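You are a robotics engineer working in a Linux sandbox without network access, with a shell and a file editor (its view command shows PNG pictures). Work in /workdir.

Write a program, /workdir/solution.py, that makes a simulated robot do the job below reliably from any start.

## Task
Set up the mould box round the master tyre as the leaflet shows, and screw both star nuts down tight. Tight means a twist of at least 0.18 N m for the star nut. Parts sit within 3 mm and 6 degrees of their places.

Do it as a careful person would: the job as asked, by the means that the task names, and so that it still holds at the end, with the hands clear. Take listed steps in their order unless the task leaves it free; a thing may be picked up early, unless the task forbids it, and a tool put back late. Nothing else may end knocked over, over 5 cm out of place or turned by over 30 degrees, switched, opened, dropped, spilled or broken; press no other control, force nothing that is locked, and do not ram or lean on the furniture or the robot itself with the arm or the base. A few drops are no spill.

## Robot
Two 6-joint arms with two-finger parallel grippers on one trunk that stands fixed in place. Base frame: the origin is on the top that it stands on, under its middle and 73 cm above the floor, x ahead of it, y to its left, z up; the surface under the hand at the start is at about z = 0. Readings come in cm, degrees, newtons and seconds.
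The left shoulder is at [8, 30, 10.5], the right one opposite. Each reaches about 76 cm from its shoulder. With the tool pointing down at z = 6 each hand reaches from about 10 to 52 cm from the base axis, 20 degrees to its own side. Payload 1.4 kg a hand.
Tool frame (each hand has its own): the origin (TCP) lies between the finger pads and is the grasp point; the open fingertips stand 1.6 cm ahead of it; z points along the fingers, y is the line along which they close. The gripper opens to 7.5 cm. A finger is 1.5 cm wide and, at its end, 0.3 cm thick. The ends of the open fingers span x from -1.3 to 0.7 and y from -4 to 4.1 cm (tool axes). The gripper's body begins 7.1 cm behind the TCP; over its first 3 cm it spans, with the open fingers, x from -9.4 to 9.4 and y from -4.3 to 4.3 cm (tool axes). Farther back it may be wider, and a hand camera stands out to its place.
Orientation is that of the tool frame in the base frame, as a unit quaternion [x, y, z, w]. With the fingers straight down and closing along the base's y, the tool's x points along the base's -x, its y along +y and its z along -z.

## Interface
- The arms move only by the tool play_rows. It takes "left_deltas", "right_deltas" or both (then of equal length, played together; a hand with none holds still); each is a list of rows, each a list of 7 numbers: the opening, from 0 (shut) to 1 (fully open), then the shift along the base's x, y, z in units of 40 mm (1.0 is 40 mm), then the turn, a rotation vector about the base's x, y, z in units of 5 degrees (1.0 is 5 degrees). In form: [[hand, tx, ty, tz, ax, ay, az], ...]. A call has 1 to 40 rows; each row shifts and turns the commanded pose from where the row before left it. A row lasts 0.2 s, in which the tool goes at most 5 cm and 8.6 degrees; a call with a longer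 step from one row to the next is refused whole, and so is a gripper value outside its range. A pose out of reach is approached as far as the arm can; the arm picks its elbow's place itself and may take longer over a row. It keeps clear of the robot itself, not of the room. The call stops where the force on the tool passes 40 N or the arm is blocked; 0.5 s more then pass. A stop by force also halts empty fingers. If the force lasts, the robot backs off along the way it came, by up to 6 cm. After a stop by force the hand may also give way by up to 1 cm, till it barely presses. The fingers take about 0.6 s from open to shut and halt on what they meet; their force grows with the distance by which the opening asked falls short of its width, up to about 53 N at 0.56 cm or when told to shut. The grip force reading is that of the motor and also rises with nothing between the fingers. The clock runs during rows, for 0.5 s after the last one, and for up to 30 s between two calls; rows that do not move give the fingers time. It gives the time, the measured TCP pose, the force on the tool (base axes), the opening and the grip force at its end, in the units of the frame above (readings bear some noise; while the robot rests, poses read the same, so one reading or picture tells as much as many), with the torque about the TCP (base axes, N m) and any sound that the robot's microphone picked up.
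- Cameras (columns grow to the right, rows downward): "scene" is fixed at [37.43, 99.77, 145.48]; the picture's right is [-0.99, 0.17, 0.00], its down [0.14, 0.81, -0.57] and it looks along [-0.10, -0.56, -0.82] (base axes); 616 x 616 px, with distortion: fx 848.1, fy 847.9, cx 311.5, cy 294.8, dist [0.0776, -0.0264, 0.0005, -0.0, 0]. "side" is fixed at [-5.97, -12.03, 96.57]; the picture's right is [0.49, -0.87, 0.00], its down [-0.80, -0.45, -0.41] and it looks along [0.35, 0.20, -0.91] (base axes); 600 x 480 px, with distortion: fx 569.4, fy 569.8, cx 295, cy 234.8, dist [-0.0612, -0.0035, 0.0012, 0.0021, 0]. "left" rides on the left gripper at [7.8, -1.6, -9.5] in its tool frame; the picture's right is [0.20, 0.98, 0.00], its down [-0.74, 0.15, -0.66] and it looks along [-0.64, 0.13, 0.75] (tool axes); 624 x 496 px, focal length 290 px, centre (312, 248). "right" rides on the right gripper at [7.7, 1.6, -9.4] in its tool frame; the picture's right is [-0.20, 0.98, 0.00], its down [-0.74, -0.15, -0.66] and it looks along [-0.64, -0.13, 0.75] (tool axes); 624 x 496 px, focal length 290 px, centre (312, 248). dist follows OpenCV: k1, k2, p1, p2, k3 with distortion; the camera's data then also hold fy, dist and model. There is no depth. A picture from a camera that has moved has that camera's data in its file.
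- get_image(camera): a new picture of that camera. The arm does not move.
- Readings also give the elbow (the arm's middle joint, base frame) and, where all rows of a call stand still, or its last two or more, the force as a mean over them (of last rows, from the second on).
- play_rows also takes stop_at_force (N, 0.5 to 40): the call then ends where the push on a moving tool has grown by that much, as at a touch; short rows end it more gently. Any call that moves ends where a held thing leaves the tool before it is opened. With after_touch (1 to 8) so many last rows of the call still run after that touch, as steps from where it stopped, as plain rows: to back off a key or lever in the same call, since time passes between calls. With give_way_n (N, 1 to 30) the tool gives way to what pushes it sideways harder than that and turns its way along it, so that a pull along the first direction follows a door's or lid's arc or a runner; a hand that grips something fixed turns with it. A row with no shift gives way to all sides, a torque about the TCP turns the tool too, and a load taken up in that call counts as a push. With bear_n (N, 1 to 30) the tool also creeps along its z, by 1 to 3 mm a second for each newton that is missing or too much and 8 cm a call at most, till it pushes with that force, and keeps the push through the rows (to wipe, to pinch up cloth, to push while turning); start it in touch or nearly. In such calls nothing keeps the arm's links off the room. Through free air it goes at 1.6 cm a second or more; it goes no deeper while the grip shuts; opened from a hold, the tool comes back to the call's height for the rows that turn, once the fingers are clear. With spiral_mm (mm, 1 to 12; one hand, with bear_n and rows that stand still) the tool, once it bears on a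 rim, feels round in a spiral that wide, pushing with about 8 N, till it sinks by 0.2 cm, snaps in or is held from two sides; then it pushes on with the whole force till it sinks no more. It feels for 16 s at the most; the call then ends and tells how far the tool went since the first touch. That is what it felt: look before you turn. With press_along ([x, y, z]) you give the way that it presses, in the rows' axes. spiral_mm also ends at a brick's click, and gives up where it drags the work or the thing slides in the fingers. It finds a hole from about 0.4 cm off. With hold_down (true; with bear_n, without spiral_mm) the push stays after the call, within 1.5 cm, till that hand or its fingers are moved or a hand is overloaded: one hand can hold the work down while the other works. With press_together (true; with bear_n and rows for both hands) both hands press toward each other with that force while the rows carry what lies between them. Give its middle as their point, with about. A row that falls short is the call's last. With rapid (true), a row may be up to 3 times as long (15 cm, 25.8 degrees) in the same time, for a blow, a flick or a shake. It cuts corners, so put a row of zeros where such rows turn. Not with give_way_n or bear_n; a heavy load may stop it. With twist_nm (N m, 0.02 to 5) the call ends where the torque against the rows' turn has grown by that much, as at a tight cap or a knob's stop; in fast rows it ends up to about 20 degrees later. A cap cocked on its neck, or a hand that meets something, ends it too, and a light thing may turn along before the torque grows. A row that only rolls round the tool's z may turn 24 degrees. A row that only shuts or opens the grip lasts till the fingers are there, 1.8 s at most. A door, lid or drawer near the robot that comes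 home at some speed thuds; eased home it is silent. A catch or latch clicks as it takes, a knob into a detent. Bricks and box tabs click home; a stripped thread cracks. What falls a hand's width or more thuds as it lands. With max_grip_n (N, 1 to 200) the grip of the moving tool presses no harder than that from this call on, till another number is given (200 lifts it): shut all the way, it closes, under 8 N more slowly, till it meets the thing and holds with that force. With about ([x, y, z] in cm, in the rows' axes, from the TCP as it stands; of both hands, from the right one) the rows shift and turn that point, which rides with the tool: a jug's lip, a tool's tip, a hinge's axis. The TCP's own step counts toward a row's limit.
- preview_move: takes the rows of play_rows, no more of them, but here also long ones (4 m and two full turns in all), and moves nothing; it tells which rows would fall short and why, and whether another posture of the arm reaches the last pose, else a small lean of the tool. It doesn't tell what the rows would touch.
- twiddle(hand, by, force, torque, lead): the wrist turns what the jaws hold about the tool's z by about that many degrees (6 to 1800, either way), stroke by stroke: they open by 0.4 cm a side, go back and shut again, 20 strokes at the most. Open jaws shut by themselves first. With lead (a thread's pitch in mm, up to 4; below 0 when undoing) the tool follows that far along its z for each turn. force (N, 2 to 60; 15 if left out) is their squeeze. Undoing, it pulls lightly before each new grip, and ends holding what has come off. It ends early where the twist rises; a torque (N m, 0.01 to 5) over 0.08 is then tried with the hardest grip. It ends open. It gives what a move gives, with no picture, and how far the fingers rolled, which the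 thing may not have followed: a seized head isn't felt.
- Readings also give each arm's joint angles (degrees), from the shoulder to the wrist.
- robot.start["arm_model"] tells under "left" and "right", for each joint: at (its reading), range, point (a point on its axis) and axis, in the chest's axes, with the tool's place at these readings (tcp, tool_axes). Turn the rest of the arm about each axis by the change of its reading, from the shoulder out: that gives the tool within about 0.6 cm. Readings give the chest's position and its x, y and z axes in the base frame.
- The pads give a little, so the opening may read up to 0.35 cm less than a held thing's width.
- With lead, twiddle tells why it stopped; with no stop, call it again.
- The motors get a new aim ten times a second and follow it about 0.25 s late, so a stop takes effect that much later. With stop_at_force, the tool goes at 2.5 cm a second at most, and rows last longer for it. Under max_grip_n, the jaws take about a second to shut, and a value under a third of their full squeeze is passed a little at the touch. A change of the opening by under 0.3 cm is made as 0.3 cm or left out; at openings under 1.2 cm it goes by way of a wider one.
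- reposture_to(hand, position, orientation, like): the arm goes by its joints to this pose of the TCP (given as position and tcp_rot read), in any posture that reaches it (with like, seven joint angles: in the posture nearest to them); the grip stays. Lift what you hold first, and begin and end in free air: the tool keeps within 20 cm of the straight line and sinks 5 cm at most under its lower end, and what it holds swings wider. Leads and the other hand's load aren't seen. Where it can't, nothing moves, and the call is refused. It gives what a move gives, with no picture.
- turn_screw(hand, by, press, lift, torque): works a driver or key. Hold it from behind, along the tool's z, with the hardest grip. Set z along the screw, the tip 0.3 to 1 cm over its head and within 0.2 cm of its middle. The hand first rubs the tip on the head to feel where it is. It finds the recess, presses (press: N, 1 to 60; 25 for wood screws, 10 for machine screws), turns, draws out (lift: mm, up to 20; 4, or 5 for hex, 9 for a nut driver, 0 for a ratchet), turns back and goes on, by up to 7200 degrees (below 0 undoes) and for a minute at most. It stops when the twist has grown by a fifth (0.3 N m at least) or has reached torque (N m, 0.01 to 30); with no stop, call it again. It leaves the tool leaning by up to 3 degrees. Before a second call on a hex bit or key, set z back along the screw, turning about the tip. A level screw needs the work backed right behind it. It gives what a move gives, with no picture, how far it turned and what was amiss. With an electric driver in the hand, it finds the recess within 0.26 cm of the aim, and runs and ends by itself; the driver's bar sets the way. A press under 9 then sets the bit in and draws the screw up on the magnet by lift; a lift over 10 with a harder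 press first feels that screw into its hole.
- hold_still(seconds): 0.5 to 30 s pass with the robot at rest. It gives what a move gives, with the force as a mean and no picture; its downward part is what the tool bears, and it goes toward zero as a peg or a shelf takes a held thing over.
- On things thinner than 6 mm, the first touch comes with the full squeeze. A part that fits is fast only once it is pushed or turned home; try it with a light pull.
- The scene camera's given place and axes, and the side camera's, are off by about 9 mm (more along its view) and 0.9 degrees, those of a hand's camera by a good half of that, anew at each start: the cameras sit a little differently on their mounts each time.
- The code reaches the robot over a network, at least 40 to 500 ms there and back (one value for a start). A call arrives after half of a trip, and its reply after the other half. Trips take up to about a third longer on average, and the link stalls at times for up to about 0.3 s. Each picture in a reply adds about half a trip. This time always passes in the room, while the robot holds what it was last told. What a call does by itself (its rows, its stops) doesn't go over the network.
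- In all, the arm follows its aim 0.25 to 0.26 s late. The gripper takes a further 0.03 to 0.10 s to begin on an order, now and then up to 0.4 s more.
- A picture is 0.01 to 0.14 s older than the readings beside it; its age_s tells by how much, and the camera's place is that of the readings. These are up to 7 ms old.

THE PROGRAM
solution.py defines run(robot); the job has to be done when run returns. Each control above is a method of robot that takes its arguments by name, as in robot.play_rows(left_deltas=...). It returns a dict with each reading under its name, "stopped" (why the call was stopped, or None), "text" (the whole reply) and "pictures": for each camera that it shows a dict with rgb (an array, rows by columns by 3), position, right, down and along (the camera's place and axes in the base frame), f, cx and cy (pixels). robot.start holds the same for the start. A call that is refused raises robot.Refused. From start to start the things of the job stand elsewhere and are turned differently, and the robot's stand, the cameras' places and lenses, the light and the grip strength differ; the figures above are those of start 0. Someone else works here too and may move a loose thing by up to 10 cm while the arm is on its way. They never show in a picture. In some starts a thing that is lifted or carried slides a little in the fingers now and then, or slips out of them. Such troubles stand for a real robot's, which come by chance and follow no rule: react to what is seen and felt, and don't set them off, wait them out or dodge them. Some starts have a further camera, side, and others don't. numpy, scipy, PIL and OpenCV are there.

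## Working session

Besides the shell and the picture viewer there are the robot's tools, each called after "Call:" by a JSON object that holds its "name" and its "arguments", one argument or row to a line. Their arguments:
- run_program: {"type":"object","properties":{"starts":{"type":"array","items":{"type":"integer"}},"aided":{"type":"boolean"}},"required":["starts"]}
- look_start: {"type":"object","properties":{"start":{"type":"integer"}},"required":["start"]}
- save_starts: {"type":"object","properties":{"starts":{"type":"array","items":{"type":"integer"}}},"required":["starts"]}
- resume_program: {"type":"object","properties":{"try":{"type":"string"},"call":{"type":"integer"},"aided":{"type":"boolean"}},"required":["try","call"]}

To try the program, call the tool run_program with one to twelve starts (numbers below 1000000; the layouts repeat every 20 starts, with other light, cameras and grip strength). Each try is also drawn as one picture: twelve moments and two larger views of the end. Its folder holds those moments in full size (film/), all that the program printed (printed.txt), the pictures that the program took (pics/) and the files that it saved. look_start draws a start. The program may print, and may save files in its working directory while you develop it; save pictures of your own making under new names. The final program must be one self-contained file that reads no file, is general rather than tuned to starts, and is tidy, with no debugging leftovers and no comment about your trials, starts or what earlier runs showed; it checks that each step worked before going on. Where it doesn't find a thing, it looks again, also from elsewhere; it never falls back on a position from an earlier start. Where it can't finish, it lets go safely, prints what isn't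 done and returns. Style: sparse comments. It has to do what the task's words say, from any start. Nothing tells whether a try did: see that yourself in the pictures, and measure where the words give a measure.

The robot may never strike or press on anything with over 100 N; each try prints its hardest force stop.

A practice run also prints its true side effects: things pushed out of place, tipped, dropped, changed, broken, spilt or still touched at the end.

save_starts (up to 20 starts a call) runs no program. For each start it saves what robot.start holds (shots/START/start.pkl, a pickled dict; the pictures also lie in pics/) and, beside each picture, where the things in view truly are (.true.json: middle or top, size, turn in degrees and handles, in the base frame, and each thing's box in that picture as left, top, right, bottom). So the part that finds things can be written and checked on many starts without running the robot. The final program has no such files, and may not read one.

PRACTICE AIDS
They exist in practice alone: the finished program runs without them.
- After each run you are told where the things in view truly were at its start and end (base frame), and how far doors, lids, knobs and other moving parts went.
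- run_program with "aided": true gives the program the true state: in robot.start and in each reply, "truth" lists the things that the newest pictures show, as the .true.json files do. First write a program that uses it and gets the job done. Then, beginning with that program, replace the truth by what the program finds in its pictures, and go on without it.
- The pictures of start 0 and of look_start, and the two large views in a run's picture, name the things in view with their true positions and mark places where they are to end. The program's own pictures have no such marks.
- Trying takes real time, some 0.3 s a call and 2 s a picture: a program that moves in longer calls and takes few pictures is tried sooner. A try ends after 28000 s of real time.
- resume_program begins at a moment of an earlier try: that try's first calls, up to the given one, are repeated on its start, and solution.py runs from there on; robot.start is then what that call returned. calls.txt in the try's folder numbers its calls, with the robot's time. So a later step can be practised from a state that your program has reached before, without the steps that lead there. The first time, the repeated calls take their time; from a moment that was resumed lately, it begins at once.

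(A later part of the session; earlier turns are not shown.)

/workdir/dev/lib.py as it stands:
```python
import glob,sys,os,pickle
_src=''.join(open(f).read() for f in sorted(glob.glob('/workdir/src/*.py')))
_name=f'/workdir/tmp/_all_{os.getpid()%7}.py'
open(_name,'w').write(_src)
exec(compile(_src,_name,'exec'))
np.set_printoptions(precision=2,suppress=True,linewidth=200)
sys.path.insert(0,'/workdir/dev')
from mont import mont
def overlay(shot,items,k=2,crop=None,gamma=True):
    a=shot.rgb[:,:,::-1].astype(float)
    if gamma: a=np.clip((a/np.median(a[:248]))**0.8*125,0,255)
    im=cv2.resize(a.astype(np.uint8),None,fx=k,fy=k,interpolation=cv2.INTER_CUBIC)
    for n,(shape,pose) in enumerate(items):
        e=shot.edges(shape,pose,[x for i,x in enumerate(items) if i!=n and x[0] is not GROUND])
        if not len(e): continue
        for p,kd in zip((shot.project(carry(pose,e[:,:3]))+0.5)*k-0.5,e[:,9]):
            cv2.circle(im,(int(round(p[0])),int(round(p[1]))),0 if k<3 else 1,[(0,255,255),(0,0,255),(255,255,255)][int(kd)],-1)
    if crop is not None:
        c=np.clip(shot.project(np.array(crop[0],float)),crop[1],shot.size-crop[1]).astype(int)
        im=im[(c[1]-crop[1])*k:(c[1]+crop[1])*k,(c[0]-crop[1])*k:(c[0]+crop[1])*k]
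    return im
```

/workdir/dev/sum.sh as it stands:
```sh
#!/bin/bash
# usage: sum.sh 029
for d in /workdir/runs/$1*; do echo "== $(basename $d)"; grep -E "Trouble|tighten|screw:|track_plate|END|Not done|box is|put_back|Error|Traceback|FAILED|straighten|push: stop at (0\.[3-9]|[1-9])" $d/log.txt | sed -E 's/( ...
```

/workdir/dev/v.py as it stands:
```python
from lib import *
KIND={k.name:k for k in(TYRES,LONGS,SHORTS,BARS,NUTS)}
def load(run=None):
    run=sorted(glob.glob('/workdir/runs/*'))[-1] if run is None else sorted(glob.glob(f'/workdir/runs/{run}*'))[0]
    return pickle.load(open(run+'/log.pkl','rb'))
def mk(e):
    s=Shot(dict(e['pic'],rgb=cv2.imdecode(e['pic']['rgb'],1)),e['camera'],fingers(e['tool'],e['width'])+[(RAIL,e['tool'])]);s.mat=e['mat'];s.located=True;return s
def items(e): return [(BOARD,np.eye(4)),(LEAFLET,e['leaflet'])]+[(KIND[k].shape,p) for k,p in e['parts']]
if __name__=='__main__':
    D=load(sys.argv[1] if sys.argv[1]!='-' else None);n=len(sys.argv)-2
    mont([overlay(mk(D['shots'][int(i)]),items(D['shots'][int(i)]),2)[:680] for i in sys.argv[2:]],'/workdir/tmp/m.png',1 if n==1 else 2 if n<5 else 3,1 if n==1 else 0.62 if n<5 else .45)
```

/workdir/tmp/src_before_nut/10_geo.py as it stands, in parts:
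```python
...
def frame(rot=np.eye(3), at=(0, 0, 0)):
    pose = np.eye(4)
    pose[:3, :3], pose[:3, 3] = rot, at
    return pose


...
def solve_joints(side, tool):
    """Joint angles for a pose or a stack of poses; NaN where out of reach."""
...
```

Call:
{"name": "run_program", "arguments": {
  "starts": [200,201,202,204,205,207,209,213,214,217,206,211],
  "aided": true
}}

```text
start 200: the program ran to its end; ended at 1347 s after 900 calls; force stops 0; side effects: none; picture: runs/030_start200/film.png
truly, at the start (base frame, cm): master tyre middle [22.5, 24.4, 1.8], turned 23.0 degrees; long mould wall middle [33.7, 32.3, 3.3], turned -90.0 degrees; short mould wall middle [33.7, -20.2, 3.3], turned -90.0 degrees; long mould wall middle [40.2, 32.3, 3.3], turned -90.0 degrees; short mould wall middle [40.2, -20.2, 3.3], turned -90.0 degrees; pouring bar middle [36.2, -8.2, 3.1], turned 0.0 degrees; star nut middle [29.0, -3.2, 1.7], turned -19.0 degrees; star nut middle [21.9, -19.9, 1.7], turned -81.0 degrees; mould base plate middle [31.2, 10.3, 4.9], turned -90.0 degrees; mould project board middle [31.2, 10.3, 1.4], turned -90.0 degrees; yellow resin bottle middle [62.7, -32.7, 6.3], turned -98.0 degrees; teal resin bottle middle [59.7, -42.2, 6.3], turned -118.0 degrees; mould leaflet middle [57.8, 9.5, 13.3], turned -88.0 degrees; silicone tub middle [59.7, 59.3, 5.0], turned -76.0 degrees
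truly, at the end (base frame, cm): master tyre middle [31.3, 10.4, 4.1], turned -92.0 degrees; long mould wall middle [35.0, 10.4, 4.3], turned 90.0 degrees; short mould wall middle [31.3, 15.7, 4.3], turned 0.0 degrees; long mould wall middle [27.6, 10.4, 4.3], turned -90.0 degrees; short mould wall middle [31.3, 5.1, 4.3], turned -180.0 degrees; pouring bar middle [31.3, 10.5, 8.0], turned -90.0 degrees; star nut middle [31.3, 3.2, 8.3], turned -35.0 degrees; star nut middle [31.2, 17.6, 8.3], turned -45.0 degrees; mould base plate middle [31.2, 10.4, 4.9], turned -90.0 degrees; mould project board middle [31.2, 10.3, 1.4], turned -90.0 degrees; teal resin bottle middle [59.7, -42.2, 6.3], turned -118.0 degrees; yellow resin bottle middle [62.7, -32.7, 6.3], turned -98.0 degrees; silicone tub middle [59.7, 59.3, 5.0], turned -76.0 degrees

start 201: the program ran to its end; ended at 1343 s after 893 calls; force stops 0; side effects: none; picture: runs/030_start201/film.png
truly, at the start (base frame, cm): master tyre middle [23.0, -3.6, 1.8], turned 174.0 degrees; long mould wall middle [38.7, 22.3, 3.3], turned -90.0 degrees; short mould wall middle [38.7, -30.2, 3.3], turned -90.0 degrees; long mould wall middle [45.2, 22.3, 3.3], turned -90.0 degrees; short mould wall middle [45.2, -30.2, 3.3], turned -90.0 degrees; pouring bar middle [37.4, -15.7, 2.8], turned 4.0 degrees; star nut middle [25.0, -26.0, 1.7], turned 33.0 degrees; star nut middle [29.7, -35.3, 1.7], turned 14.0 degrees; mould base plate middle [36.2, 0.3, 4.9], turned -90.0 degrees; mould project board middle [36.2, 0.3, 1.4], turned -90.0 degrees; yellow resin bottle middle [67.7, -42.7, 6.3], turned -98.0 degrees; mould leaflet middle [63.2, 5.0, 13.3], turned -89.0 degrees; teal resin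 bottle middle [64.7, -52.2, 6.3], turned -118.0 degrees
truly, at the end (base frame, cm): master tyre middle [36.2, 0.4, 4.1], turned 156.0 degrees; long mould wall middle [39.9, 0.4, 4.3], turned -90.0 degrees; short mould wall middle [36.2, 5.7, 4.3], turned 0.0 degrees; long mould wall middle [32.5, 0.4, 4.3], turned -90.0 degrees; short mould wall middle [36.2, -4.9, 4.3], turned 0.0 degrees; pouring bar middle [36.3, 0.5, 8.0], turned 90.0 degrees; star nut middle [36.2, -6.8, 8.3], turned -10.0 degrees; star nut middle [36.3, 7.6, 8.3], turned 50.0 degrees

start 202: the program ran to its end; ended at 1257 s after 919 calls; force stops 0; side effects: none; picture: runs/030_start202/film.png
truly, at the start (base frame, cm): master tyre middle [23.4, 11.7, 1.8], turned -150.0 degrees; long mould wall middle [38.7, 37.3, 3.3], turned -90.0 degrees; short mould wall middle [38.7, -15.2, 3.3], turned -90.0 degrees; long mould wall middle [45.2, 37.3, 3.3], turned -90.0 degrees; short mould wall middle [45.2, -15.2, 3.3], turned -90.0 degrees; pouring bar middle [41.2, -3.2, 3.1], turned 0.0 degrees; star nut middle [27.0, -5.9, 1.7], turned 120.0 degrees; star nut middle [27.9, -11.9, 1.7], turned 47.0 degrees; mould base plate middle [36.2, 15.3, 4.9], turned -90.0 degrees; mould project board middle [36.2, 15.3, 1.4], turned -90.0 degrees; mould leaflet middle [62.2, 15.3, 13.3], turned -90.0 degrees; teal resin bottle middle [64.7, -37.2, 6.3], turned -118.0 degrees; yellow resin bottle middle [67.7, -27.7, 6.3], turned -98.0 degrees; silicone tub middle [64.7, 64.3, 5.0], turned -76.0 degrees
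truly, at the end (base frame, cm): master tyre middle [36.2, 15.4, 4.1], turned -144.0 degrees; long mould wall middle [39.9, 15.4, 4.3], turned -90.0 degrees; short mould wall middle [36.2, 20.7, 4.3], turned 0.0 degrees; long mould wall middle [32.5, 15.4, 4.3], turned -90.0 degrees; short mould wall middle [36.2, 10.1, 4.3], turned 0.0 degrees; pouring bar middle [36.3, 15.4, 8.0], turned -90.0 degrees; star nut middle [36.2, 8.2, 8.3], turned 115.0 degrees; star nut middle [36.2, 22.6, 8.3], turned 110.0 degrees; mould base plate middle [36.2, 15.4, 4.9], turned -90.0 degrees; mould project board middle [36.2, 15.3, 1.4], turned -90.0 degrees; teal resin bottle middle [64.7, -37.2, 6.3], turned -118.0 degrees; yellow resin bottle middle [67.7, -27.7, 6.3], turned -98.0 degrees

start 204: the program ran to its end; ended at 1390 s after 946 calls; force stops 0; side effects: none; picture: runs/030_start204/film.png
truly, at the start (base frame, cm): master tyre middle [25.5, 19.3, 1.8], turned 70.0 degrees; long mould wall middle [33.7, 27.3, 3.3], turned -90.0 degrees; short mould wall middle [33.7, -25.2, 3.3], turned -90.0 degrees; long mould wall middle [40.2, 27.3, 3.3], turned -90.0 degrees; short mould wall middle [40.2, -25.2, 3.3], turned -90.0 degrees; pouring bar middle [31.6, -11.5, 2.8], turned 176.0 degrees; star nut middle [23.8, -34.7, 0.8], turned -18.0 degrees; star nut middle [21.5, -29.5, 1.7], turned -128.0 degrees; yellow resin bottle middle [62.7, -37.7, 6.3], turned -98.0 degrees; mould project board middle [31.2, 5.3, 1.4], turned -90.0 degrees; mould base plate middle [31.2, 5.3, 4.9], turned -90.0 degrees; teal resin bottle middle [59.7, -47.2, 6.3], turned -118.0 degrees; mould leaflet middle [57.9, 4.0, 13.3], turned -90.0 degrees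; silicone tub middle [59.7, 54.3, 5.0], turned -76.0 degrees
truly, at the end (base frame, cm): master tyre middle [31.1, 5.3, 4.1], turned -80.0 degrees; long mould wall middle [34.8, 5.3, 4.3], turned -91.0 degrees; short mould wall middle [31.1, 10.6, 4.3], turned 179.0 degrees; long mould wall middle [27.4, 5.3, 4.3], turned 89.0 degrees; short mould wall middle [31.0, 0.0, 4.3], turned 179.0 degrees; pouring bar middle [31.2, 5.4, 8.0], turned -91.0 degrees; star nut middle [31.0, -1.9, 8.3], turned 75.0 degrees; star nut middle [31.2, 12.5, 8.3], turned -131.0 degrees; teal resin bottle middle [59.7, -47.2, 6.3], turned -118.0 degrees; mould base plate middle [31.1, 5.3, 4.9], turned -91.0 degrees; mould project board middle [31.2, 5.3, 1.4], turned -90.0 degrees; yellow resin bottle middle [62.7, -37.7, 6.3], turned -98.0 degrees; silicone tub middle [59.7, 54.3, 5.0], turned -76.0 degrees

start 205: the program ran to its end; ended at 1406 s after 936 calls; force stops 0; side effects: none; picture: runs/030_start205/film.png
truly, at the start (base frame, cm): master tyre middle [23.3, 0.8, 1.8], turned 48.0 degrees; long mould wall middle [38.7, 27.3, 3.3], turned -90.0 degrees; short mould wall middle [38.7, -25.2, 3.3], turned -90.0 degrees; long mould wall middle [45.2, 27.3, 3.3], turned -90.0 degrees; short mould wall middle [45.2, -25.2, 3.3], turned -90.0 degrees; pouring bar middle [37.3, -13.2, 3.1], turned 34.0 degrees; star nut middle [27.9, -32.2, 1.7], turned -170.0 degrees; star nut middle [51.9, -28.0, 1.7], turned -124.0 degrees; mould base plate middle [36.2, 5.3, 4.9], turned -90.0 degrees; mould project board middle [36.2, 5.3, 1.4], turned -90.0 degrees; yellow resin bottle middle [67.7, -37.7, 6.3], turned -98.0 degrees; teal resin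 bottle middle [64.7, -47.2, 6.3], turned -118.0 degrees; mould leaflet middle [62.2, 5.3, 13.3], turned -90.0 degrees; silicone tub middle [64.7, 54.3, 5.0], turned -76.0 degrees
truly, at the end (base frame, cm): master tyre middle [36.2, 5.3, 4.1], turned -127.0 degrees; long mould wall middle [39.8, 5.2, 4.3], turned -91.0 degrees; short mould wall middle [36.1, 10.6, 4.3], turned 179.0 degrees; long mould wall middle [32.4, 5.3, 4.3], turned 89.0 degrees; short mould wall middle [36.1, -0.1, 4.3], turned 179.0 degrees; pouring bar middle [36.2, 5.2, 8.0], turned 89.0 degrees; star nut middle [36.3, 12.4, 8.3], turned -71.0 degrees; star nut middle [36.0, -2.0, 8.3], turned 162.0 degrees; mould base plate middle [36.2, 5.2, 4.9], turned -91.0 degrees; mould project board middle [36.2, 5.3, 1.4], turned -90.0 degrees; teal resin bottle middle [64.7, -47.2, 6.3], turned -118.0 degrees

start 207: the program ran to its end; ended at 1350 s after 867 calls; force stops 0; side effects: none; picture: runs/030_start207/film.png
truly, at the start (base frame, cm): master tyre middle [22.0, 22.0, 1.8], turned 156.0 degrees; long mould wall middle [38.7, 37.3, 3.3], turned -90.0 degrees; short mould wall middle [38.7, -15.2, 3.3], turned -90.0 degrees; long mould wall middle [45.2, 37.3, 3.3], turned -90.0 degrees; short mould wall middle [45.2, -15.2, 3.3], turned -90.0 degrees; pouring bar middle [41.2, -3.2, 3.1], turned 0.0 degrees; star nut middle [34.1, 3.3, 1.7], turned -171.0 degrees; star nut middle [45.7, -22.6, 1.7], turned -1.0 degrees; mould base plate middle [36.2, 15.3, 4.9], turned -90.0 degrees; mould project board middle [36.2, 15.3, 1.4], turned -90.0 degrees; mould leaflet middle [62.2, 15.3, 13.3], turned -90.0 degrees; teal resin bottle middle [64.7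, -37.2, 6.3], turned -118.0 degrees; yellow resin bottle middle [67.7, -27.7, 6.3], turned -98.0 degrees; silicone tub middle [64.7, 64.3, 5.0], turned -76.0 degrees
truly, at the end (base frame, cm): master tyre middle [36.2, 15.3, 4.1], turned -94.0 degrees; long mould wall middle [39.9, 15.4, 4.3], turned 90.0 degrees; short mould wall middle [36.2, 20.6, 4.3], turned 0.0 degrees; long mould wall middle [32.5, 15.4, 4.3], turned -90.0 degrees; short mould wall middle [36.2, 10.1, 4.3], turned 180.0 degrees; pouring bar middle [36.3, 15.4, 8.0], turned -90.0 degrees; star nut middle [36.2, 8.2, 8.3], turned 106.0 degrees; star nut middle [36.2, 22.6, 8.3], turned -10.0 degrees; mould base plate middle [36.2, 15.4, 4.9], turned -90.0 degrees; mould project board middle [36.2, 15.3, 1.4], turned -90.0 degrees; teal resin bottle middle [64.7, -37.2, 6.3], turned -118.0 degrees; yellow resin bottle middle [67.7, -27.7, 6.3], turned -98.0 degrees

start 209: the program ran to its end; ended at 1236 s after 834 calls; force stops 0; side effects: none; picture: runs/030_start209/film.png
truly, at the start (base frame, cm): master tyre middle [22.6, 22.2, 1.8], turned 124.0 degrees; long mould wall middle [33.7, 27.3, 3.3], turned -90.0 degrees; short mould wall middle [33.7, -25.2, 3.3], turned -90.0 degrees; long mould wall middle [40.2, 27.3, 3.3], turned -90.0 degrees; short mould wall middle [40.2, -25.2, 3.3], turned -90.0 degrees; pouring bar middle [36.2, -13.2, 3.1], turned 0.0 degrees; star nut middle [16.8, 1.9, 1.7], turned -162.0 degrees; star nut middle [17.1, -25.7, 1.7], turned 81.0 degrees; yellow resin bottle middle [62.7, -37.7, 6.3], turned -98.0 degrees; teal resin bottle middle [59.7, -47.2, 6.3], turned -118.0 degrees; mould project board middle [31.2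, 5.3, 1.4], turned -90.0 degrees; mould base plate middle [31.2, 5.3, 4.9], turned -90.0 degrees; mould leaflet middle [57.8, 6.2, 13.3], turned -91.0 degrees; silicone tub middle [59.7, 54.3, 5.0], turned -76.0 degrees
truly, at the end (base frame, cm): master tyre middle [31.1, 5.4, 4.1], turned 1.0 degrees; long mould wall middle [34.8, 5.3, 4.3], turned -90.0 degrees; short mould wall middle [31.2, 10.6, 4.3], turned 179.0 degrees; long mould wall middle [27.5, 5.3, 4.3], turned 90.0 degrees; short mould wall middle [31.1, 0.1, 4.3], turned 180.0 degrees; pouring bar middle [31.2, 5.4, 8.0], turned 90.0 degrees; star nut middle [31.1, -1.9, 8.3], turned 129.0 degrees; star nut middle [31.2, 12.5, 8.3], turned -92.0 degrees; teal resin bottle middle [59.7, -47.2, 6.3], turned -118.0 degrees; mould base plate middle [31.2, 5.3, 4.9], turned -90.0 degrees; mould project board middle [31.2, 5.3, 1.4], turned -90.0 degrees; silicone tub middle [59.7, 54.3, 5.0], turned -76.0 degrees; yellow resin bottle middle [62.7, -37.7, 6.3], turned -98.0 degrees

start 213: the program ran to its end; ended at 1326 s after 912 calls; force stops 0; side effects: none; picture: runs/030_start213/film.png
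truly, at the start (base frame, cm): master tyre middle [23.9, 15.1, 1.8], turned -90.0 degrees; long mould wall middle [38.7, 27.3, 3.3], turned -90.0 degrees; short mould wall middle [38.7, -25.2, 3.3], turned -90.0 degrees; long mould wall middle [45.2, 27.3, 3.3], turned -90.0 degrees; short mould wall middle [45.2, -25.2, 3.3], turned -90.0 degrees; pouring bar middle [28.0, -10.4, 2.2], turned -168.0 degrees; star nut middle [28.5, -19.5, 1.7], turned -64.0 degrees; star nut middle [28.1, -29.0, 1.7], turned -86.0 degrees; mould base plate middle [36.2, 5.3, 4.9], turned -90.0 degrees; mould project board middle [36.2, 5.3, 1.4], turned -90.0 degrees; yellow resin bottle middle [67.7, -37.7, 6.3], turned -98.0 degrees; teal resin bottle middle [64.7, -47.2, 6.3], turned -118.0 degrees; mould leaflet middle [62.2, 5.3, 13.3], turned -90.0 degrees; silicone tub middle [64.7, 54.3, 5.0], turned -76.0 degrees
truly, at the end (base frame, cm): master tyre middle [36.1, 5.2, 4.1], turned 102.0 degrees; long mould wall middle [39.8, 5.1, 4.3], turned -92.0 degrees; short mould wall middle [36.1, 10.5, 4.3], turned 178.0 degrees; long mould wall middle [32.3, 5.3, 4.3], turned 88.0 degrees; short mould wall middle [35.9, -0.1, 4.3], turned 178.0 degrees; pouring bar middle [36.2, 5.2, 8.0], turned 88.0 degrees; star nut middle [36.3, 12.4, 8.3], turned -32.0 degrees; star nut middle [35.9, -2.0, 8.3], turned -131.0 degrees; mould base plate middle [36.1, 5.2, 4.9], turned -92.0 degrees; mould project board middle [36.2, 5.3, 1.4], turned -90.0 degrees; teal resin bottle middle [64.7, -47.2, 6.3], turned -118.0 degrees

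start 214: the program ran to its end; ended at 1428 s after 930 calls; force stops 0; side effects: none; picture: runs/030_start214/film.png
truly, at the start (base frame, cm): master tyre middle [47.3, 36.9, 1.8], turned 89.0 degrees; long mould wall middle [38.7, 27.3, 3.3], turned -90.0 degrees; short mould wall middle [38.7, -25.2, 3.3], turned -90.0 degrees; long mould wall middle [45.2, 27.3, 3.3], turned -90.0 degrees; short mould wall middle [45.2, -25.2, 3.3], turned -90.0 degrees; pouring bar middle [41.2, -13.2, 3.1], turned 0.0 degrees; star nut middle [24.5, -28.9, 1.7], turned 127.0 degrees; star nut middle [53.1, -25.2, 1.0], turned 78.0 degrees; mould base plate middle [36.2, 5.3, 4.9], turned -90.0 degrees; mould project board middle [36.2, 5.3, 1.4], turned -90.0 degrees; yellow resin bottle middle [67.7, -37.7, 6.3], turned -98.0 degrees; teal resin bottle middle [64.7, -47.2, 6.3], turned -118.0 degrees; mould leaflet middle [62.8, 5.7, 13.3], turned -89.0 degrees; silicone tub middle [64.7, 54.3, 5.0], turned -76.0 degrees
truly, at the end (base frame, cm): master tyre middle [36.1, 5.3, 4.1], turned -166.0 degrees; long mould wall middle [39.8, 5.2, 4.3], turned -92.0 degrees; short mould wall middle [36.1, 10.6, 4.3], turned 178.0 degrees; long mould wall middle [32.3, 5.4, 4.3], turned -92.0 degrees; short mould wall middle [35.9, -0.1, 4.3], turned 178.0 degrees; pouring bar middle [36.1, 5.2, 8.0], turned 88.0 degrees; star nut middle [36.3, 12.4, 8.3], turned -131.0 degrees; star nut middle [35.8, -2.0, 8.3], turned 73.0 degrees; mould base plate middle [36.0, 5.2, 4.9], turned -92.0 degrees; mould project board middle [36.2, 5.3, 1.4], turned -90.0 degrees

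start 217: the program ran to its end; ended at 1355 s after 926 calls; force stops 0; side effects: none; picture: runs/030_start217/film.png
truly, at the start (base frame, cm): master tyre middle [27.2, 21.6, 1.8], turned -134.0 degrees; long mould wall middle [33.7, 27.3, 3.3], turned -90.0 degrees; short mould wall middle [33.7, -25.2, 3.3], turned -90.0 degrees; long mould wall middle [40.2, 27.3, 3.3], turned -90.0 degrees; short mould wall middle [40.2, -25.2, 3.3], turned -90.0 degrees; pouring bar middle [29.1, -12.0, 2.9], turned 172.0 degrees; star nut middle [51.5, -18.7, 0.8], turned -3.0 degrees; star nut middle [21.0, -24.2, 1.7], turned -109.0 degrees; yellow resin bottle middle [62.7, -37.7, 6.3], turned -98.0 degrees; teal resin bottle middle [59.7, -47.2, 6.3], turned -118.0 degrees; mould project board middle [31.2, 5.3, 1.4], turned -90.0 degrees; mould base plate middle [31.2, 5.3, 4.9], turned -90.0 degrees; mould leaflet middle [57.4, 6.7, 13.3], turned -89.0 degrees; silicone tub middle [59.7, 54.3, 5.0], turned -76.0 degrees
truly, at the end (base frame, cm): master tyre middle [31.3, 5.4, 4.1], turned -114.0 degrees; long mould wall middle [35.0, 5.4, 4.3], turned 90.0 degrees; short mould wall middle [31.3, 10.7, 4.3], turned -180.0 degrees; long mould wall middle [27.6, 5.3, 4.3], turned 90.0 degrees; short mould wall middle [31.2, 0.1, 4.3], turned -180.0 degrees; pouring bar middle [31.4, 5.3, 8.0], turned -90.0 degrees; star nut middle [31.3, -1.8, 8.3], turned 13.0 degrees; star nut middle [31.2, 12.6, 8.3], turned -110.0 degrees; mould base plate middle [31.3, 5.4, 4.9], turned -90.0 degrees; teal resin bottle middle [59.7, -47.2, 6.3], turned -118.0 degrees; mould project board middle [31.2, 5.3, 1.4], turned -90.0 degrees; yellow resin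 bottle middle [62.7, -37.7, 6.3], turned -98.0 degrees; silicone tub middle [59.7, 54.3, 5.0], turned -76.0 degrees

start 206: the program ran to its end; ended at 1184 s after 882 calls; force stops 0; side effects: none; picture: runs/030_start206/film.png
truly, at the start (base frame, cm): master tyre middle [23.0, 18.6, 1.8], turned 74.0 degrees; long mould wall middle [38.7, 37.3, 3.3], turned -90.0 degrees; short mould wall middle [38.7, -15.2, 3.3], turned -90.0 degrees; long mould wall middle [45.2, 37.3, 3.3], turned -90.0 degrees; short mould wall middle [45.2, -15.2, 3.3], turned -90.0 degrees; pouring bar middle [31.8, -2.5, 2.8], turned 171.0 degrees; star nut middle [47.4, -24.4, 1.2], turned 175.0 degrees; star nut middle [24.8, -24.4, 0.8], turned 41.0 degrees; mould base plate middle [36.2, 15.3, 4.9], turned -90.0 degrees; mould project board middle [36.2, 15.3, 1.4], turned -90.0 degrees; mould leaflet middle [62.8, 15.6, 13.3], turned -89.0 degrees; teal resin bottle middle [64.7, -37.2, 6.3], turned -118.0 degrees; yellow resin bottle middle [67.7, -27.7, 6.3], turned -98.0 degrees; silicone tub middle [64.7, 64.3, 5.0], turned -76.0 degrees
truly, at the end (base frame, cm): master tyre middle [36.2, 15.3, 4.1], turned -172.0 degrees; long mould wall middle [39.9, 15.3, 4.3], turned 90.0 degrees; short mould wall middle [36.2, 20.6, 4.3], turned 0.0 degrees; long mould wall middle [32.5, 15.4, 4.3], turned -90.0 degrees; short mould wall middle [36.2, 10.1, 4.3], turned 180.0 degrees; pouring bar middle [36.3, 15.3, 8.0], turned -90.0 degrees; star nut middle [36.2, 22.5, 8.3], turned 29.0 degrees; star nut middle [36.2, 8.1, 8.3], turned -43.0 degrees; mould base plate middle [36.2, 15.3, 4.9], turned -90.0 degrees; mould project board middle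 [36.2, 15.3, 1.4], turned -90.0 degrees; teal resin bottle middle [64.7, -37.2, 6.3], turned -118.0 degrees; yellow resin bottle middle [67.7, -27.7, 6.3], turned -98.0 degrees

start 211: the program ran to its end; ended at 1236 s after 883 calls; force stops 0; side effects: none; picture: runs/030_start211/film.png
truly, at the start (base frame, cm): master tyre middle [26.2, 27.9, 1.8], turned -143.0 degrees; long mould wall middle [38.7, 27.3, 3.3], turned -90.0 degrees; short mould wall middle [38.7, -25.2, 3.3], turned -90.0 degrees; long mould wall middle [45.2, 27.3, 3.3], turned -90.0 degrees; short mould wall middle [45.2, -25.2, 3.3], turned -90.0 degrees; pouring bar middle [38.7, -8.4, 2.6], turned -9.0 degrees; star nut middle [49.6, -23.8, 1.7], turned 65.0 degrees; star nut middle [44.5, -31.6, 1.7], turned 102.0 degrees; mould base plate middle [36.2, 5.3, 4.9], turned -90.0 degrees; mould project board middle [36.2, 5.3, 1.4], turned -90.0 degrees; yellow resin bottle middle [67.7, -37.7, 6.3], turned -98.0 degrees; teal resin bottle middle [64.7, -47.2, 6.3], turned -118.0 degrees; mould leaflet middle [62.3, 6.9, 13.3], turned -90.0 degrees; silicone tub middle [64.7, 54.3, 5.0], turned -76.0 degrees
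truly, at the end (base frame, cm): master tyre middle [36.2, 5.3, 4.1], turned 85.0 degrees; long mould wall middle [39.9, 5.3, 4.3], turned -91.0 degrees; short mould wall middle [36.2, 10.6, 4.3], turned 180.0 degrees; long mould wall middle [32.5, 5.4, 4.3], turned -90.0 degrees; short mould wall middle [36.2, 0.0, 4.3], turned 180.0 degrees; pouring bar middle [36.2, 5.4, 8.0], turned -90.0 degrees; star nut middle [36.1, -1.9, 8.3], turned 78.0 degrees; star nut middle [36.2, 12.5, 8.3], turned -129.0 degrees; mould base plate middle [36.2, 5.3, 4.9], turned -90.0 degrees; mould project board middle [36.2, 5.3, 1.4], turned -90.0 degrees; teal resin bottle middle [64.7, -47.2, 6.3], turned -118.0 degrees
```

```bash
cd /workdir; dev/sum.sh 030 125 40 | grep -vE "screw: turned1[01]|END real|box is built" | sed -E 's/^ [0-9]+ [0-9]+s (tighten True from -?[0-9]+|screw:)//' | awk '/^==|Trouble|push|straighten|track|put_back|FAILED|Not done|Error/{printf "\n%s",$0;next}{printf " |%s",$0}' | sed -E 's/ twist0\.[0-9]+//g; s/ err \(.*\)//' | cut -c1-260
```

```text
== 030_start200
 61 109s push: stop at 1.02 (want 1.00) 
 62 110s push: stop at 0.99 (want -0.30) 
Trouble: the tyre does not go into its place
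 63 113s put_back tyre | .. 27 32 34 40 32 44 36 Fz 14.6 | turned2209  | .. 25 28 36 28 24 44 78 Fz 13.3 | turned2184  | 54 70 Fz 16.6 | turned2219 
== 030_start201 | .. 27 36 35 37 35 38 45 Fz 18.3 | turned2201  | .. 41 39 41 20 27 46 69 Fz 17.6 | turned2205  | 46 63 72 Fz 17.4 | turned2211 
== 030_start202
Trouble: no free way for the arm
Trouble: no free way for the arm
Trouble: no free way for the arm
 353 460s push: stop at 0.79 (want 0.43)  | .. 31 35 34 37 33 32 46 Fz 17.8 | turned2205  | 34 51 61 71 Fz 14.6 | turned2181  | 40 51 72 Fz 15.8 | turned2215 
== 030_start204
 292 417s push: stop at 0.76 (want 0.45) 
 314 446s straighten (0.00 -5.30 4.30) yaw0 tilt0.0
 374 521s push: stop at 0.77 (want 0.43) 
 383 529s push: stop at 0.37 (want -0.30) 
Trouble: the bar does not go into its place
 384 531s put_back bar
 632 910s track_plate: MOVED (-0.05 0.03 -0.00 -0.00 0.00 -0.27)T yaw-90 tilt0  | .. 31 31 33 35 32 41 42 Fz 18.5 | turned2189  | .. 30 26 20 34 25 56 92 Fz 17.0 | turned2170  | 46 72 Fz 16.5 | turned2199 
== 030_start205
 281 428s straighten (0.00 -5.30 4.30) yaw0 tilt0.0
 339 505s push: stop at 0.77 (want 0.43)  | .. 23 27 26 30 28 38 42 Fz 18.1 | turned2241 
 783 1164s track_plate: MOVED (-0.00 -0.09 0.00 0.00 -0.00 -0.65)T yaw-91 tilt0  | .. 30 26 31 34 30 53 76 Fz 15.9 | turned2173  | 56 78 Fz 17.6 | turned2251 
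== 030_start206
Trouble: the arm did not get there
 324 429s push: stop at 0.75 (want 0.43) 
 334 437s push: stop at 0.74 (want 0.43) 
 421 537s push: stop at 0.81 (want 0.35) 
 435 548s push: stop at 0.78 (want 0.35) 
 444 556s push: stop at 0.81 (want 0.35) 
 452 562s push: stop at 0.77 (want 0.35)  | .. 30 30 32 36 34 37 39 Fz 15.8 | turned2213  | .. 27 22 34 28 41 55 91 Fz 15.8 | turned2173  | 31 50 54 72 Fz 16.8 | turned2223 
== 030_start207
 106 180s push: stop at 0.68 (want 0.45) 
 118 192s push: stop at 0.70 (want 0.45) 
Trouble: the nut is not where it was
 376 554s push: stop at 0.48 (want 0.35)  | .. 28 37 34 35 33 38 37 Fz 15.0 | turned2215  | 21 36 33 55 64 75 Fz 15.2 | turned2182  | 41 55 84 Fz 17.9 | turned2225 
== 030_start209
 299 431s push: stop at 2.45 (want 1.75)  | .. 28 33 31 36 35 39 41 Fz 19.0 | turned2193  | .. 30 41 31 32 28 32 77 Fz 17.5 | turned2172  | 34 56 77 Fz 16.7 | turned2203 
== 030_start211
 381 497s push: stop at 0.65 (want 0.35) 
 391 506s push: stop at 0.77 (want 0.35)  | .. 36 27 26 31 35 38 36 Fz 14.8 | turned2169  | 41 74 Fz 17.6 | turned2181  | 45 63 66 Fz 17.8 | turned2179 
== 030_start213
 194 314s push: stop at 3.51 (want 1.70) 
 201 319s push: stop at 0.86 (want -0.30) 
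Trouble: the short wall does not go into its place
Trouble: the arm did not get there | .. 28 32 35 44 35 39 47 Fz 17.9 | turned2177 
 752 1085s track_plate: MOVED (-0.13 -0.10 0.00 0.00 -0.00 -1.18)T yaw-91 tilt0  | 17 39 37 34 56 71 Fz 15.7 | turned2165  | 36 52 82 Fz 15.4 | turned2187 
== 030_start214
 148 244s push: stop at 0.80 (want 0.45) 
 301 453s straighten (0.00 -5.30 4.30) yaw0 tilt0.0
 391 571s push: stop at 0.76 (want 0.35)  | .. 31 30 32 33 24 41 37 Fz 16.4 | turned2187 
 775 1177s track_plate: MOVED (-0.12 -0.09 -0.00 0.00 -0.00 -1.39)T yaw-91 tilt0  | .. 28 30 33 28 37 49 68 Fz 15.5 | turned2177  | 56 72 Fz 14.9 | turned2197 
== 030_start217
 313 448s push: stop at 0.81 (want 0.43) 
 326 459s push: stop at 0.79 (want 0.43) 
 341 472s push: stop at 0.82 (want 0.43) 
Trouble: the nut does not sit in the fingers as it should
 432 599s put_back nut
 663 1022s track_plate: MOVED (0.08 0.04 -0.00 0.00 0.00 0.29)T yaw-90 tilt0  | .. 36 33 34 36 35 37 39 Fz 15.7 | turned2204  | .. 31 33 32 25 30 56 76 Fz 14.6 | turned2168  | 32 52 56 62 Fz 13.8 | turned2214 
```

```bash
cd /workdir; grep -B5 -A3 "no free way" runs/030_start202/log.txt | cut -c1-170 | head -26; echo; grep -B4 -A3 "did not get there" runs/030_start206/log.txt runs/030_start213/log.txt -h | cut -c1-170
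```

```text
 212  295s   locate: True #48 sh0.70 n120/sh0.72 n126 (0.01 -0.02 -0.00 -0.02 -0.01 0.10) (9.06 -30.52 3.30) yaw90 tilt0.0 TRUE (9.00 -30.50 3.30) yaw-90 tilt0 
 214  296s   locate: True #49 sh0.70 n108/sh0.70 n110 (-0.00 -0.01 0.01 0.01 -0.02 -0.10) (9.06 -30.53 3.31) yaw90 tilt0.0 TRUE (9.00 -30.50 3.30) yaw-90 tilt0 
 225  307s   check_hold: #50 sh0.73 n80/sh0.69 n84 (-0.04 -0.01 -0.03 0.03 -0.02 0.26) (9.18 -30.55 6.31) yaw90 tilt0.7 TRUE (9.10 -30.50 6.30) yaw-90 tilt1 
 225  307s  first_move: short wall right w0.6 lean30/30 -> (0.00 -5.30 4.30) yaw0 tilt0.0 checks1 
 225  307s  place short wall
Trouble: no free way for the arm
 225  307s  first_move: short wall right w0.6 lean30/30 -> (0.00 -5.30 4.30) yaw0 tilt0.0 checks1 
 225  307s  place short wall
Trouble: no free way for the arm
 225  307s  first_move: short wall right w0.6 lean30/30 -> (0.00 -5.30 4.30) yaw0 tilt0.0 checks4 
 225  307s  place short wall
Trouble: no free way for the arm
 225  307s  first_move: short wall right w0.6 lean30/30 -> (2.55 -30.50 3.30) yaw90 tilt0.0 checks22 
 225  307s  place short wall
 227  322s   post_watcher: (-19.17 10.18 11.43) [6.6s]

 293  392s   locate: True #66 sh0.58 n108/sh0.96 n211 LOOSE(-0.02 -0.01 0.02 0.15 -0.07 -0.07) (-4.23 -17.79 1.47) yaw-9 tilt4.3 TRUE (-4.40 -17.80 1.55) yaw171 tilt4 
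 302  400s   check_hold: #67 sh0.82 n178/sh0.82 n178 (-0.01 -0.00 -0.00 0.08 -0.07 -0.05) (-4.36 -17.72 3.93) yaw-9 tilt3.7 TRUE (-4.50 -17.70 3.95) yaw171 tilt3 
 302  400s  first_move: bar left w3.8 lean14/10 -> (0.00 0.00 6.70) yaw-90 tilt0.0 checks1 
 302  400s  place bar
Trouble: the arm did not get there
 303  406s  first_move: bar left w3.8 lean14/10 -> (0.00 0.00 6.70) yaw90 tilt0.0 checks1 
 303  406s  place bar
 305  414s   check_hold: #68 sh0.84 n174/sh0.95 n172 (0.00 -0.01 -0.01 0.06 0.10 -0.09) (-0.09 -0.12 10.69) yaw90 tilt0.8 TRUE (-0.10 -0.20 10.75) yaw-90 tilt1 
--
 327  466s   locate: True #70 sh0.98 n197/sh0.98 n195 (0.00 -0.00 -0.01 0.08 -0.16 0.02) (-8.13 -15.66 0.89) yaw12 tilt0.2 TRUE (-8.20 -15.70 0.95) yaw-168 tilt0 
 336  476s   check_hold: #71 sh0.91 n160/sh0.91 n160 (-0.02 0.01 -0.06 0.02 -0.06 -0.17) (-8.16 -15.63 3.59) yaw11 tilt0.2 TRUE (-8.20 -15.70 3.65) yaw-168 tilt0 
 336  476s  first_move: bar left w3.8 lean10/10 -> (0.00 0.00 6.70) yaw-90 tilt0.0 checks1 
 336  476s  place bar
Trouble: the arm did not get there
 337  483s  first_move: bar left w3.8 lean10/10 -> (0.00 0.00 6.70) yaw-90 tilt0.0 checks1 
 337  483s  place bar
 339  485s   check_hold: #72 sh0.77 n144/sh0.77 n145 (-0.01 0.01 0.01 0.02 0.04 -0.23) (-0.02 -0.13 10.51) yaw-90 tilt0.3 TRUE (0.00 -0.10 10.55) yaw90 tilt0 
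```

```bash
cd /workdir/dev; python - <<'EOF' 2>&1 | cut -c1-260
from v import *
for run,n in (('030_start206',303),('030_start213',337)):
    D=load(run);L=D['log']
    i=n-1
    k,a,r=L[i];prev=[x for x in L[:i] if x[0]=='play_rows'][-1][2]
    rows=np.array(a['left_deltas']);print(run,len(rows),r['text'].split('\n')[0][:200],r['time_s']-prev['time_s'])
    cmd=frame(Rotation.from_quat(prev['left_tcp_rot']).as_matrix(),prev['left_position'])
    qs=[]
    for row in rows:
        cmd=frame(Rotation.from_rotvec(row[4:]*5,degrees=True).as_matrix()@cmd[:3,:3],cmd[:3,3]+row[1:4]*4);qs.append(solve_joints(1,cmd))
    print(' from',prev['left_joint angles']);print(' via',np.round(qs[::4]).tolist());print(' goal',np.round(qs[-1]),cmd[:3,3]);print(' got',r['left_joint angles'],r['left_position'],r['left_force'])
    print(' ',[l[:200] for l in r['text'].split('\n') if not l.startswith(('left','right','chest','time_s','truth'))])
EOF
sed -n '/^ 227 .*post_watcher/,/take bar/p' ../runs/030_start202/log.txt | grep -E "first_move|inspect|Trouble" | cut -c1-140
```

```text
030_start206 27 time_s: 406.3 6.0
 from [52.0, 31.8, 0.0, 77.4, 61.5, 99.0, 36.8]
 via [[52.0, 32.0, 74.0, 65.0, 99.0, 37.0], [48.0, 30.0, 71.0, 71.0, 96.0, 22.0], [44.0, 27.0, 71.0, 74.0, 93.0, 2.0], [39.0, 24.0, 71.0, 78.0, 89.0, -18.0], [35.0, 21.0, 70.0, 82.0, 86.0, -38.0], [30.0, 18.0, 70.0, 85.0, 82.0, -57.0], [28.0, 16.0, 79.0, 80.0,
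 goal [ 28.  14.  87.  73.  80. -67.] [36.69 15.03 12.44]
 got [28.4, 18.4, 0.0, 68.4, 87.7, 79.8, -64.5] [37.17, 14.22, 18.35] [-2.0, 0.5, -2.8]
  ['head pan, tilt: [7.1, 57.2]']
030_start213 32 time_s: 482.9 7.099999999999966
 from [60.2, 43.9, 0.0, 57.9, 73.2, 98.2, 73.3]
 via [[60.0, 44.0, 53.0, 77.0, 98.0, 73.0], [58.0, 43.0, 49.0, 82.0, 96.0, 59.0], [55.0, 41.0, 49.0, 83.0, 93.0, 40.0], [51.0, 39.0, 50.0, 84.0, 91.0, 20.0], [48.0, 36.0, 50.0, 85.0, 88.0, 1.0], [45.0, 34.0, 50.0, 86.0, 85.0, -18.0], [42.0, 32.0, 50.0, 87.0, 8
 goal [ 41.  26.  71.  75.  81. -47.] [36.03  5.15 12.73]
 got [41.8, 31.8, 0.0, 48.8, 87.6, 81.9, -39.9] [36.66, 3.15, 18.45] [5.8, -6.8, 4.2]
  []
 259  349s  first_move: short wall left w0.6 lean30/30 -> (0.00 -5.30 4.30) yaw0 tilt0.0 checks53 
 273  369s  first_move: short wall left w0.6 lean30/30 -> (0.00 -5.30 4.30) yaw0 tilt0.0 checks1 
 313  409s  inspect 
 318  418s  first_move: bar left w3.8 lean20/20 -> (0.00 0.00 6.70) yaw-90 tilt0.0 checks2 
```

```bash
cd /workdir/dev; python - <<'EOF' 2>&1 | cut -c1-300
from v import *
for run,n in (('030_start206',303),('030_start213',337)):
    D=load(run);L=D['log']
    k,a,r=L[n-1]
    rows=np.array(a['left_deltas']);print(np.round(rows[-6:,1:]*(4,4,4,5,5,5),1).tolist(),{x:y for x,y in a.items() if 'deltas' not in x})
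    if run.endswith('6'): print(r['text'].replace('\n',' | ')[:290]); print([x for x in r if not x.startswith(('left','right'))])
    k,a,r2=L[n];rows=np.array(a['left_deltas']);print(' next',len(rows),rows[:,1:].sum(0)*(4,4,4,5,5,5),r['left_position'],'->',r2['left_position'],r['left_gripper_width'],r2['left_gripper_width'])
EOF
sed -n '303,304p' ../runs/030_start206/calls.txt | cut -c1-200
```

```text
[[0.2, 0.6, 0.4, -0.6, -0.3, -3.8], [0.2, 0.6, 0.4, -0.6, -0.4, -3.8], [0.0, -0.0, -1.5, 0.1, 0.2, -0.0], [-0.1, 0.0, -1.5, 0.1, 0.2, -0.0], [-0.2, 0.1, -1.5, 0.1, 0.2, -0.0], [-0.3, 0.1, -1.5, 0.1, 0.2, -0.0]] {}
time_s: 406.3 | left_position: [37.17, 14.22, 18.35] | left_tcp_rot: [0.724, 0.682, -0.071, 0.072] | left_force: [-2.0, 0.5, -2.8] | left_wrist_torque: [0.01, -0.04, 0.04] | left_gripper_width: 3.76 | left_gripper_force: 30.8 | left_joint angles: [28.4, 18.4, 0.0, 68.4, 87.7, 79.8, -64.5] 
['stopped', 'text', 'time_s', 'chest position', 'chest axes', 'head pan, tilt']
 next 35 [ -1.29   0.38  -5.93  21.13   4.01 176.86] [37.17, 14.22, 18.35] -> [35.77, 14.54, 12.51] 3.76 3.76
[[0.5, 0.4, 0.4, -0.4, -1.0, -4.0], [-0.2, 0.1, -1.2, 0.6, 0.7, -0.0], [-0.2, 0.2, -1.2, 0.6, 0.7, -0.0], [-0.3, 0.2, -1.2, 0.6, 0.7, -0.0], [-0.4, 0.3, -1.2, 0.6, 0.7, -0.0], [-0.4, 0.4, -1.3, 0.6, 0.7, -0.0]] {}
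 next 5 [-0.66  1.99 -5.77  2.11  1.5  -5.58] [36.66, 3.15, 18.45] -> [36.01, 5.08, 12.58] 3.75 3.75
303 406.3 s play_rows
304 414.2 s play_rows
```

```bash
cd /workdir; sed -n '/^ 292 /,/^ 384 /p' runs/030_start204/log.txt | grep -vE "locate|look:" | cut -c1-165 | tail -22; echo; sed -n '/^ 17[0-9] .*place short/,/^ 24[0-9] /p' runs/030_start213/log.txt | grep -vE "locate|look:" | cut -c1-165 | head -16
```

```text
 314  446s      short wall #59,60 sh0.71 n243/sh0.93 n274 LOOSE (0.12 -5.52 4.35) yaw0 tilt5.4 TRUE (0.00 -5.30 4.30) yaw-180 tilt0
 314  446s  straighten (0.00 -5.30 4.30) yaw0 tilt0.0
 314  446s   first_move: short wall left w0.6 lean20/20 -> (0.00 -5.30 4.30) yaw0 tilt0.0 checks172 
 335  472s  inspect 
 339  478s      tyre #62,63 sh0.77 n215/sh0.77 n214  (-0.01 0.02 4.04) yaw0 tilt0.2 TRUE (0.00 0.00 4.10) yaw-79 tilt0
 339  478s      long wall #62,63 sh0.73 n425/sh0.74 n426  (3.70 0.05 4.32) yaw90 tilt0.1 TRUE (3.70 0.00 4.30) yaw-90 tilt0
 339  478s      long wall #62,63 sh0.77 n487/sh0.77 n489  (-3.74 -0.01 4.31) yaw90 tilt0.0 TRUE (-3.70 0.00 4.30) yaw90 tilt0
 339  478s      short wall #62,63 sh0.92 n346/sh0.87 n308  (-0.08 5.31 4.25) yaw-0 tilt0.1 TRUE (-0.10 5.30 4.30) yaw180 tilt0
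 339  478s      short wall #62,63 sh0.90 n313/sh0.89 n310  (-0.00 -5.31 4.31) yaw-0 tilt0.1 TRUE (0.00 -5.30 4.30) yaw-180 tilt0
 339  478s  first_move: bar left w3.8 lean23/10 -> (0.00 0.00 6.70) yaw-90 tilt0.0 checks10 
 339  478s  take bar
 351  495s   check_hold: #66 sh0.96 n175/sh0.96 n175 (-0.02 0.01 -0.02 -0.03 0.01 -0.18) (0.30 -17.11 3.82) yaw-3 tilt19.6 TRUE (0.30 -16.70 3.82) yaw177 tilt19 
 351  495s  first_move: bar left w3.8 lean23/10 -> (0.00 0.00 6.70) yaw-90 tilt0.0 checks1 
 351  495s  place bar
 353  502s   check_hold: #67 sh0.89 n170/sh0.88 n169 (-0.00 0.01 -0.00 -0.09 0.04 -0.07) (-0.09 -0.32 11.16) yaw-91 tilt1.0 TRUE (-0.10 -0.30 11.15) yaw89 tilt1 
 356  505s   check_hold: #68 sh0.94 n174/sh0.94 n174 (-0.00 0.01 0.00 -0.09 -0.01 -0.07) (-0.10 0.10 9.59) yaw-90 tilt0.2 TRUE (-0.10 0.10 9.65) yaw90 tilt0 
 367  514s   check_hold: #69 sh0.92 n173/sh0.93 n173 (0.00 0.01 -0.00 -0.09 -0.02 -0.07) (0.00 0.06 8.32) yaw-90 tilt0.1 TRUE (0.00 0.10 8.35) yaw90 tilt0 
 374  521s   push: stop at 0.77 (want 0.43) err (0.03 -0.07 0.77 0.04 -0.07 0.02) [6.3s]
 376  522s   check_hold: #70 sh0.86 n166/sh0.89 n164 (0.01 0.01 0.00 -0.08 -0.10 -0.11) (-0.07 0.06 8.02) yaw-90 tilt0.1 TRUE (-0.10 0.10 8.05) yaw90 tilt0 
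 383  529s   push: stop at 0.37 (want -0.30) err (0.07 0.01 0.37 0.23 -0.30 0.24) 
Trouble: the bar does not go into its place
 384  531s  put_back bar

 176  288s  place short wall
 178  301s   post_watcher: (-7.15 17.14 18.57) 
 180  301s   check_hold: #46,47 sh0.91 n292/sh0.92 n289 (-0.09 0.01 -0.06 0.19 0.87 0.05) (0.04 5.30 11.49) yaw-0 tilt1.5 TRUE (0.00 5.30 11.50) yaw180 tilt2 
 183  303s   check_hold: #48,49 sh0.68 n230/sh0.76 n237 (-0.00 -0.00 0.01 0.23 0.23 0.17) (0.02 5.24 9.28) yaw-0 tilt0.9 TRUE (0.00 5.20 9.30) yaw-180 tilt1 
 194  314s   push: stop at 3.51 (want 1.70) err (-0.06 0.07 3.52 0.31 -0.14 -0.12) [5.9s]
 201  319s   push: stop at 0.86 (want -0.30) err (0.01 0.07 0.87 0.69 -0.41 0.26) [10.1s]
Trouble: the short wall does not go into its place
 202  323s  first_move: short wall right w0.6 lean34/34 -> (0.00 5.30 4.30) yaw0 tilt0.0 checks1 
 202  323s  place short wall
 205  331s   post_watcher: (-7.28 17.25 18.20) [4.3s]
 207  331s   check_hold: #50,51 sh0.88 n282/sh0.88 n283 (-0.01 0.00 -0.01 0.08 0.00 0.25) (-0.10 5.42 10.97) yaw0 tilt0.4 TRUE (-0.10 5.40 11.00) yaw-180 tilt0 
 211  334s   check_hold: #52,53 sh0.79 n254/sh0.81 n259 (0.01 0.00 -0.02 0.12 -0.06 0.21) (-0.06 5.42 9.77) yaw0 tilt0.4 TRUE (-0.10 5.40 9.80) yaw-180 tilt0 
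 233  352s   check_hold: #54,55 sh0.71 n187/sh0.73 n188 (-0.01 -0.01 0.01 0.02 -0.21 0.01) (-0.01 5.35 5.83) yaw0 tilt0.2 TRUE (0.00 5.30 5.80) yaw-180 tilt0 
 250  368s   push: stop at -0.01 (want -0.30) err (0.09 -0.03 -0.01 -0.08 -0.17 0.12) [10.3s]
 253  371s  first_move: short wall right w0.6 lean20/20 -> (0.00 -5.30 4.30) yaw0 tilt0.0 checks96 
 253  371s  take short wall
```

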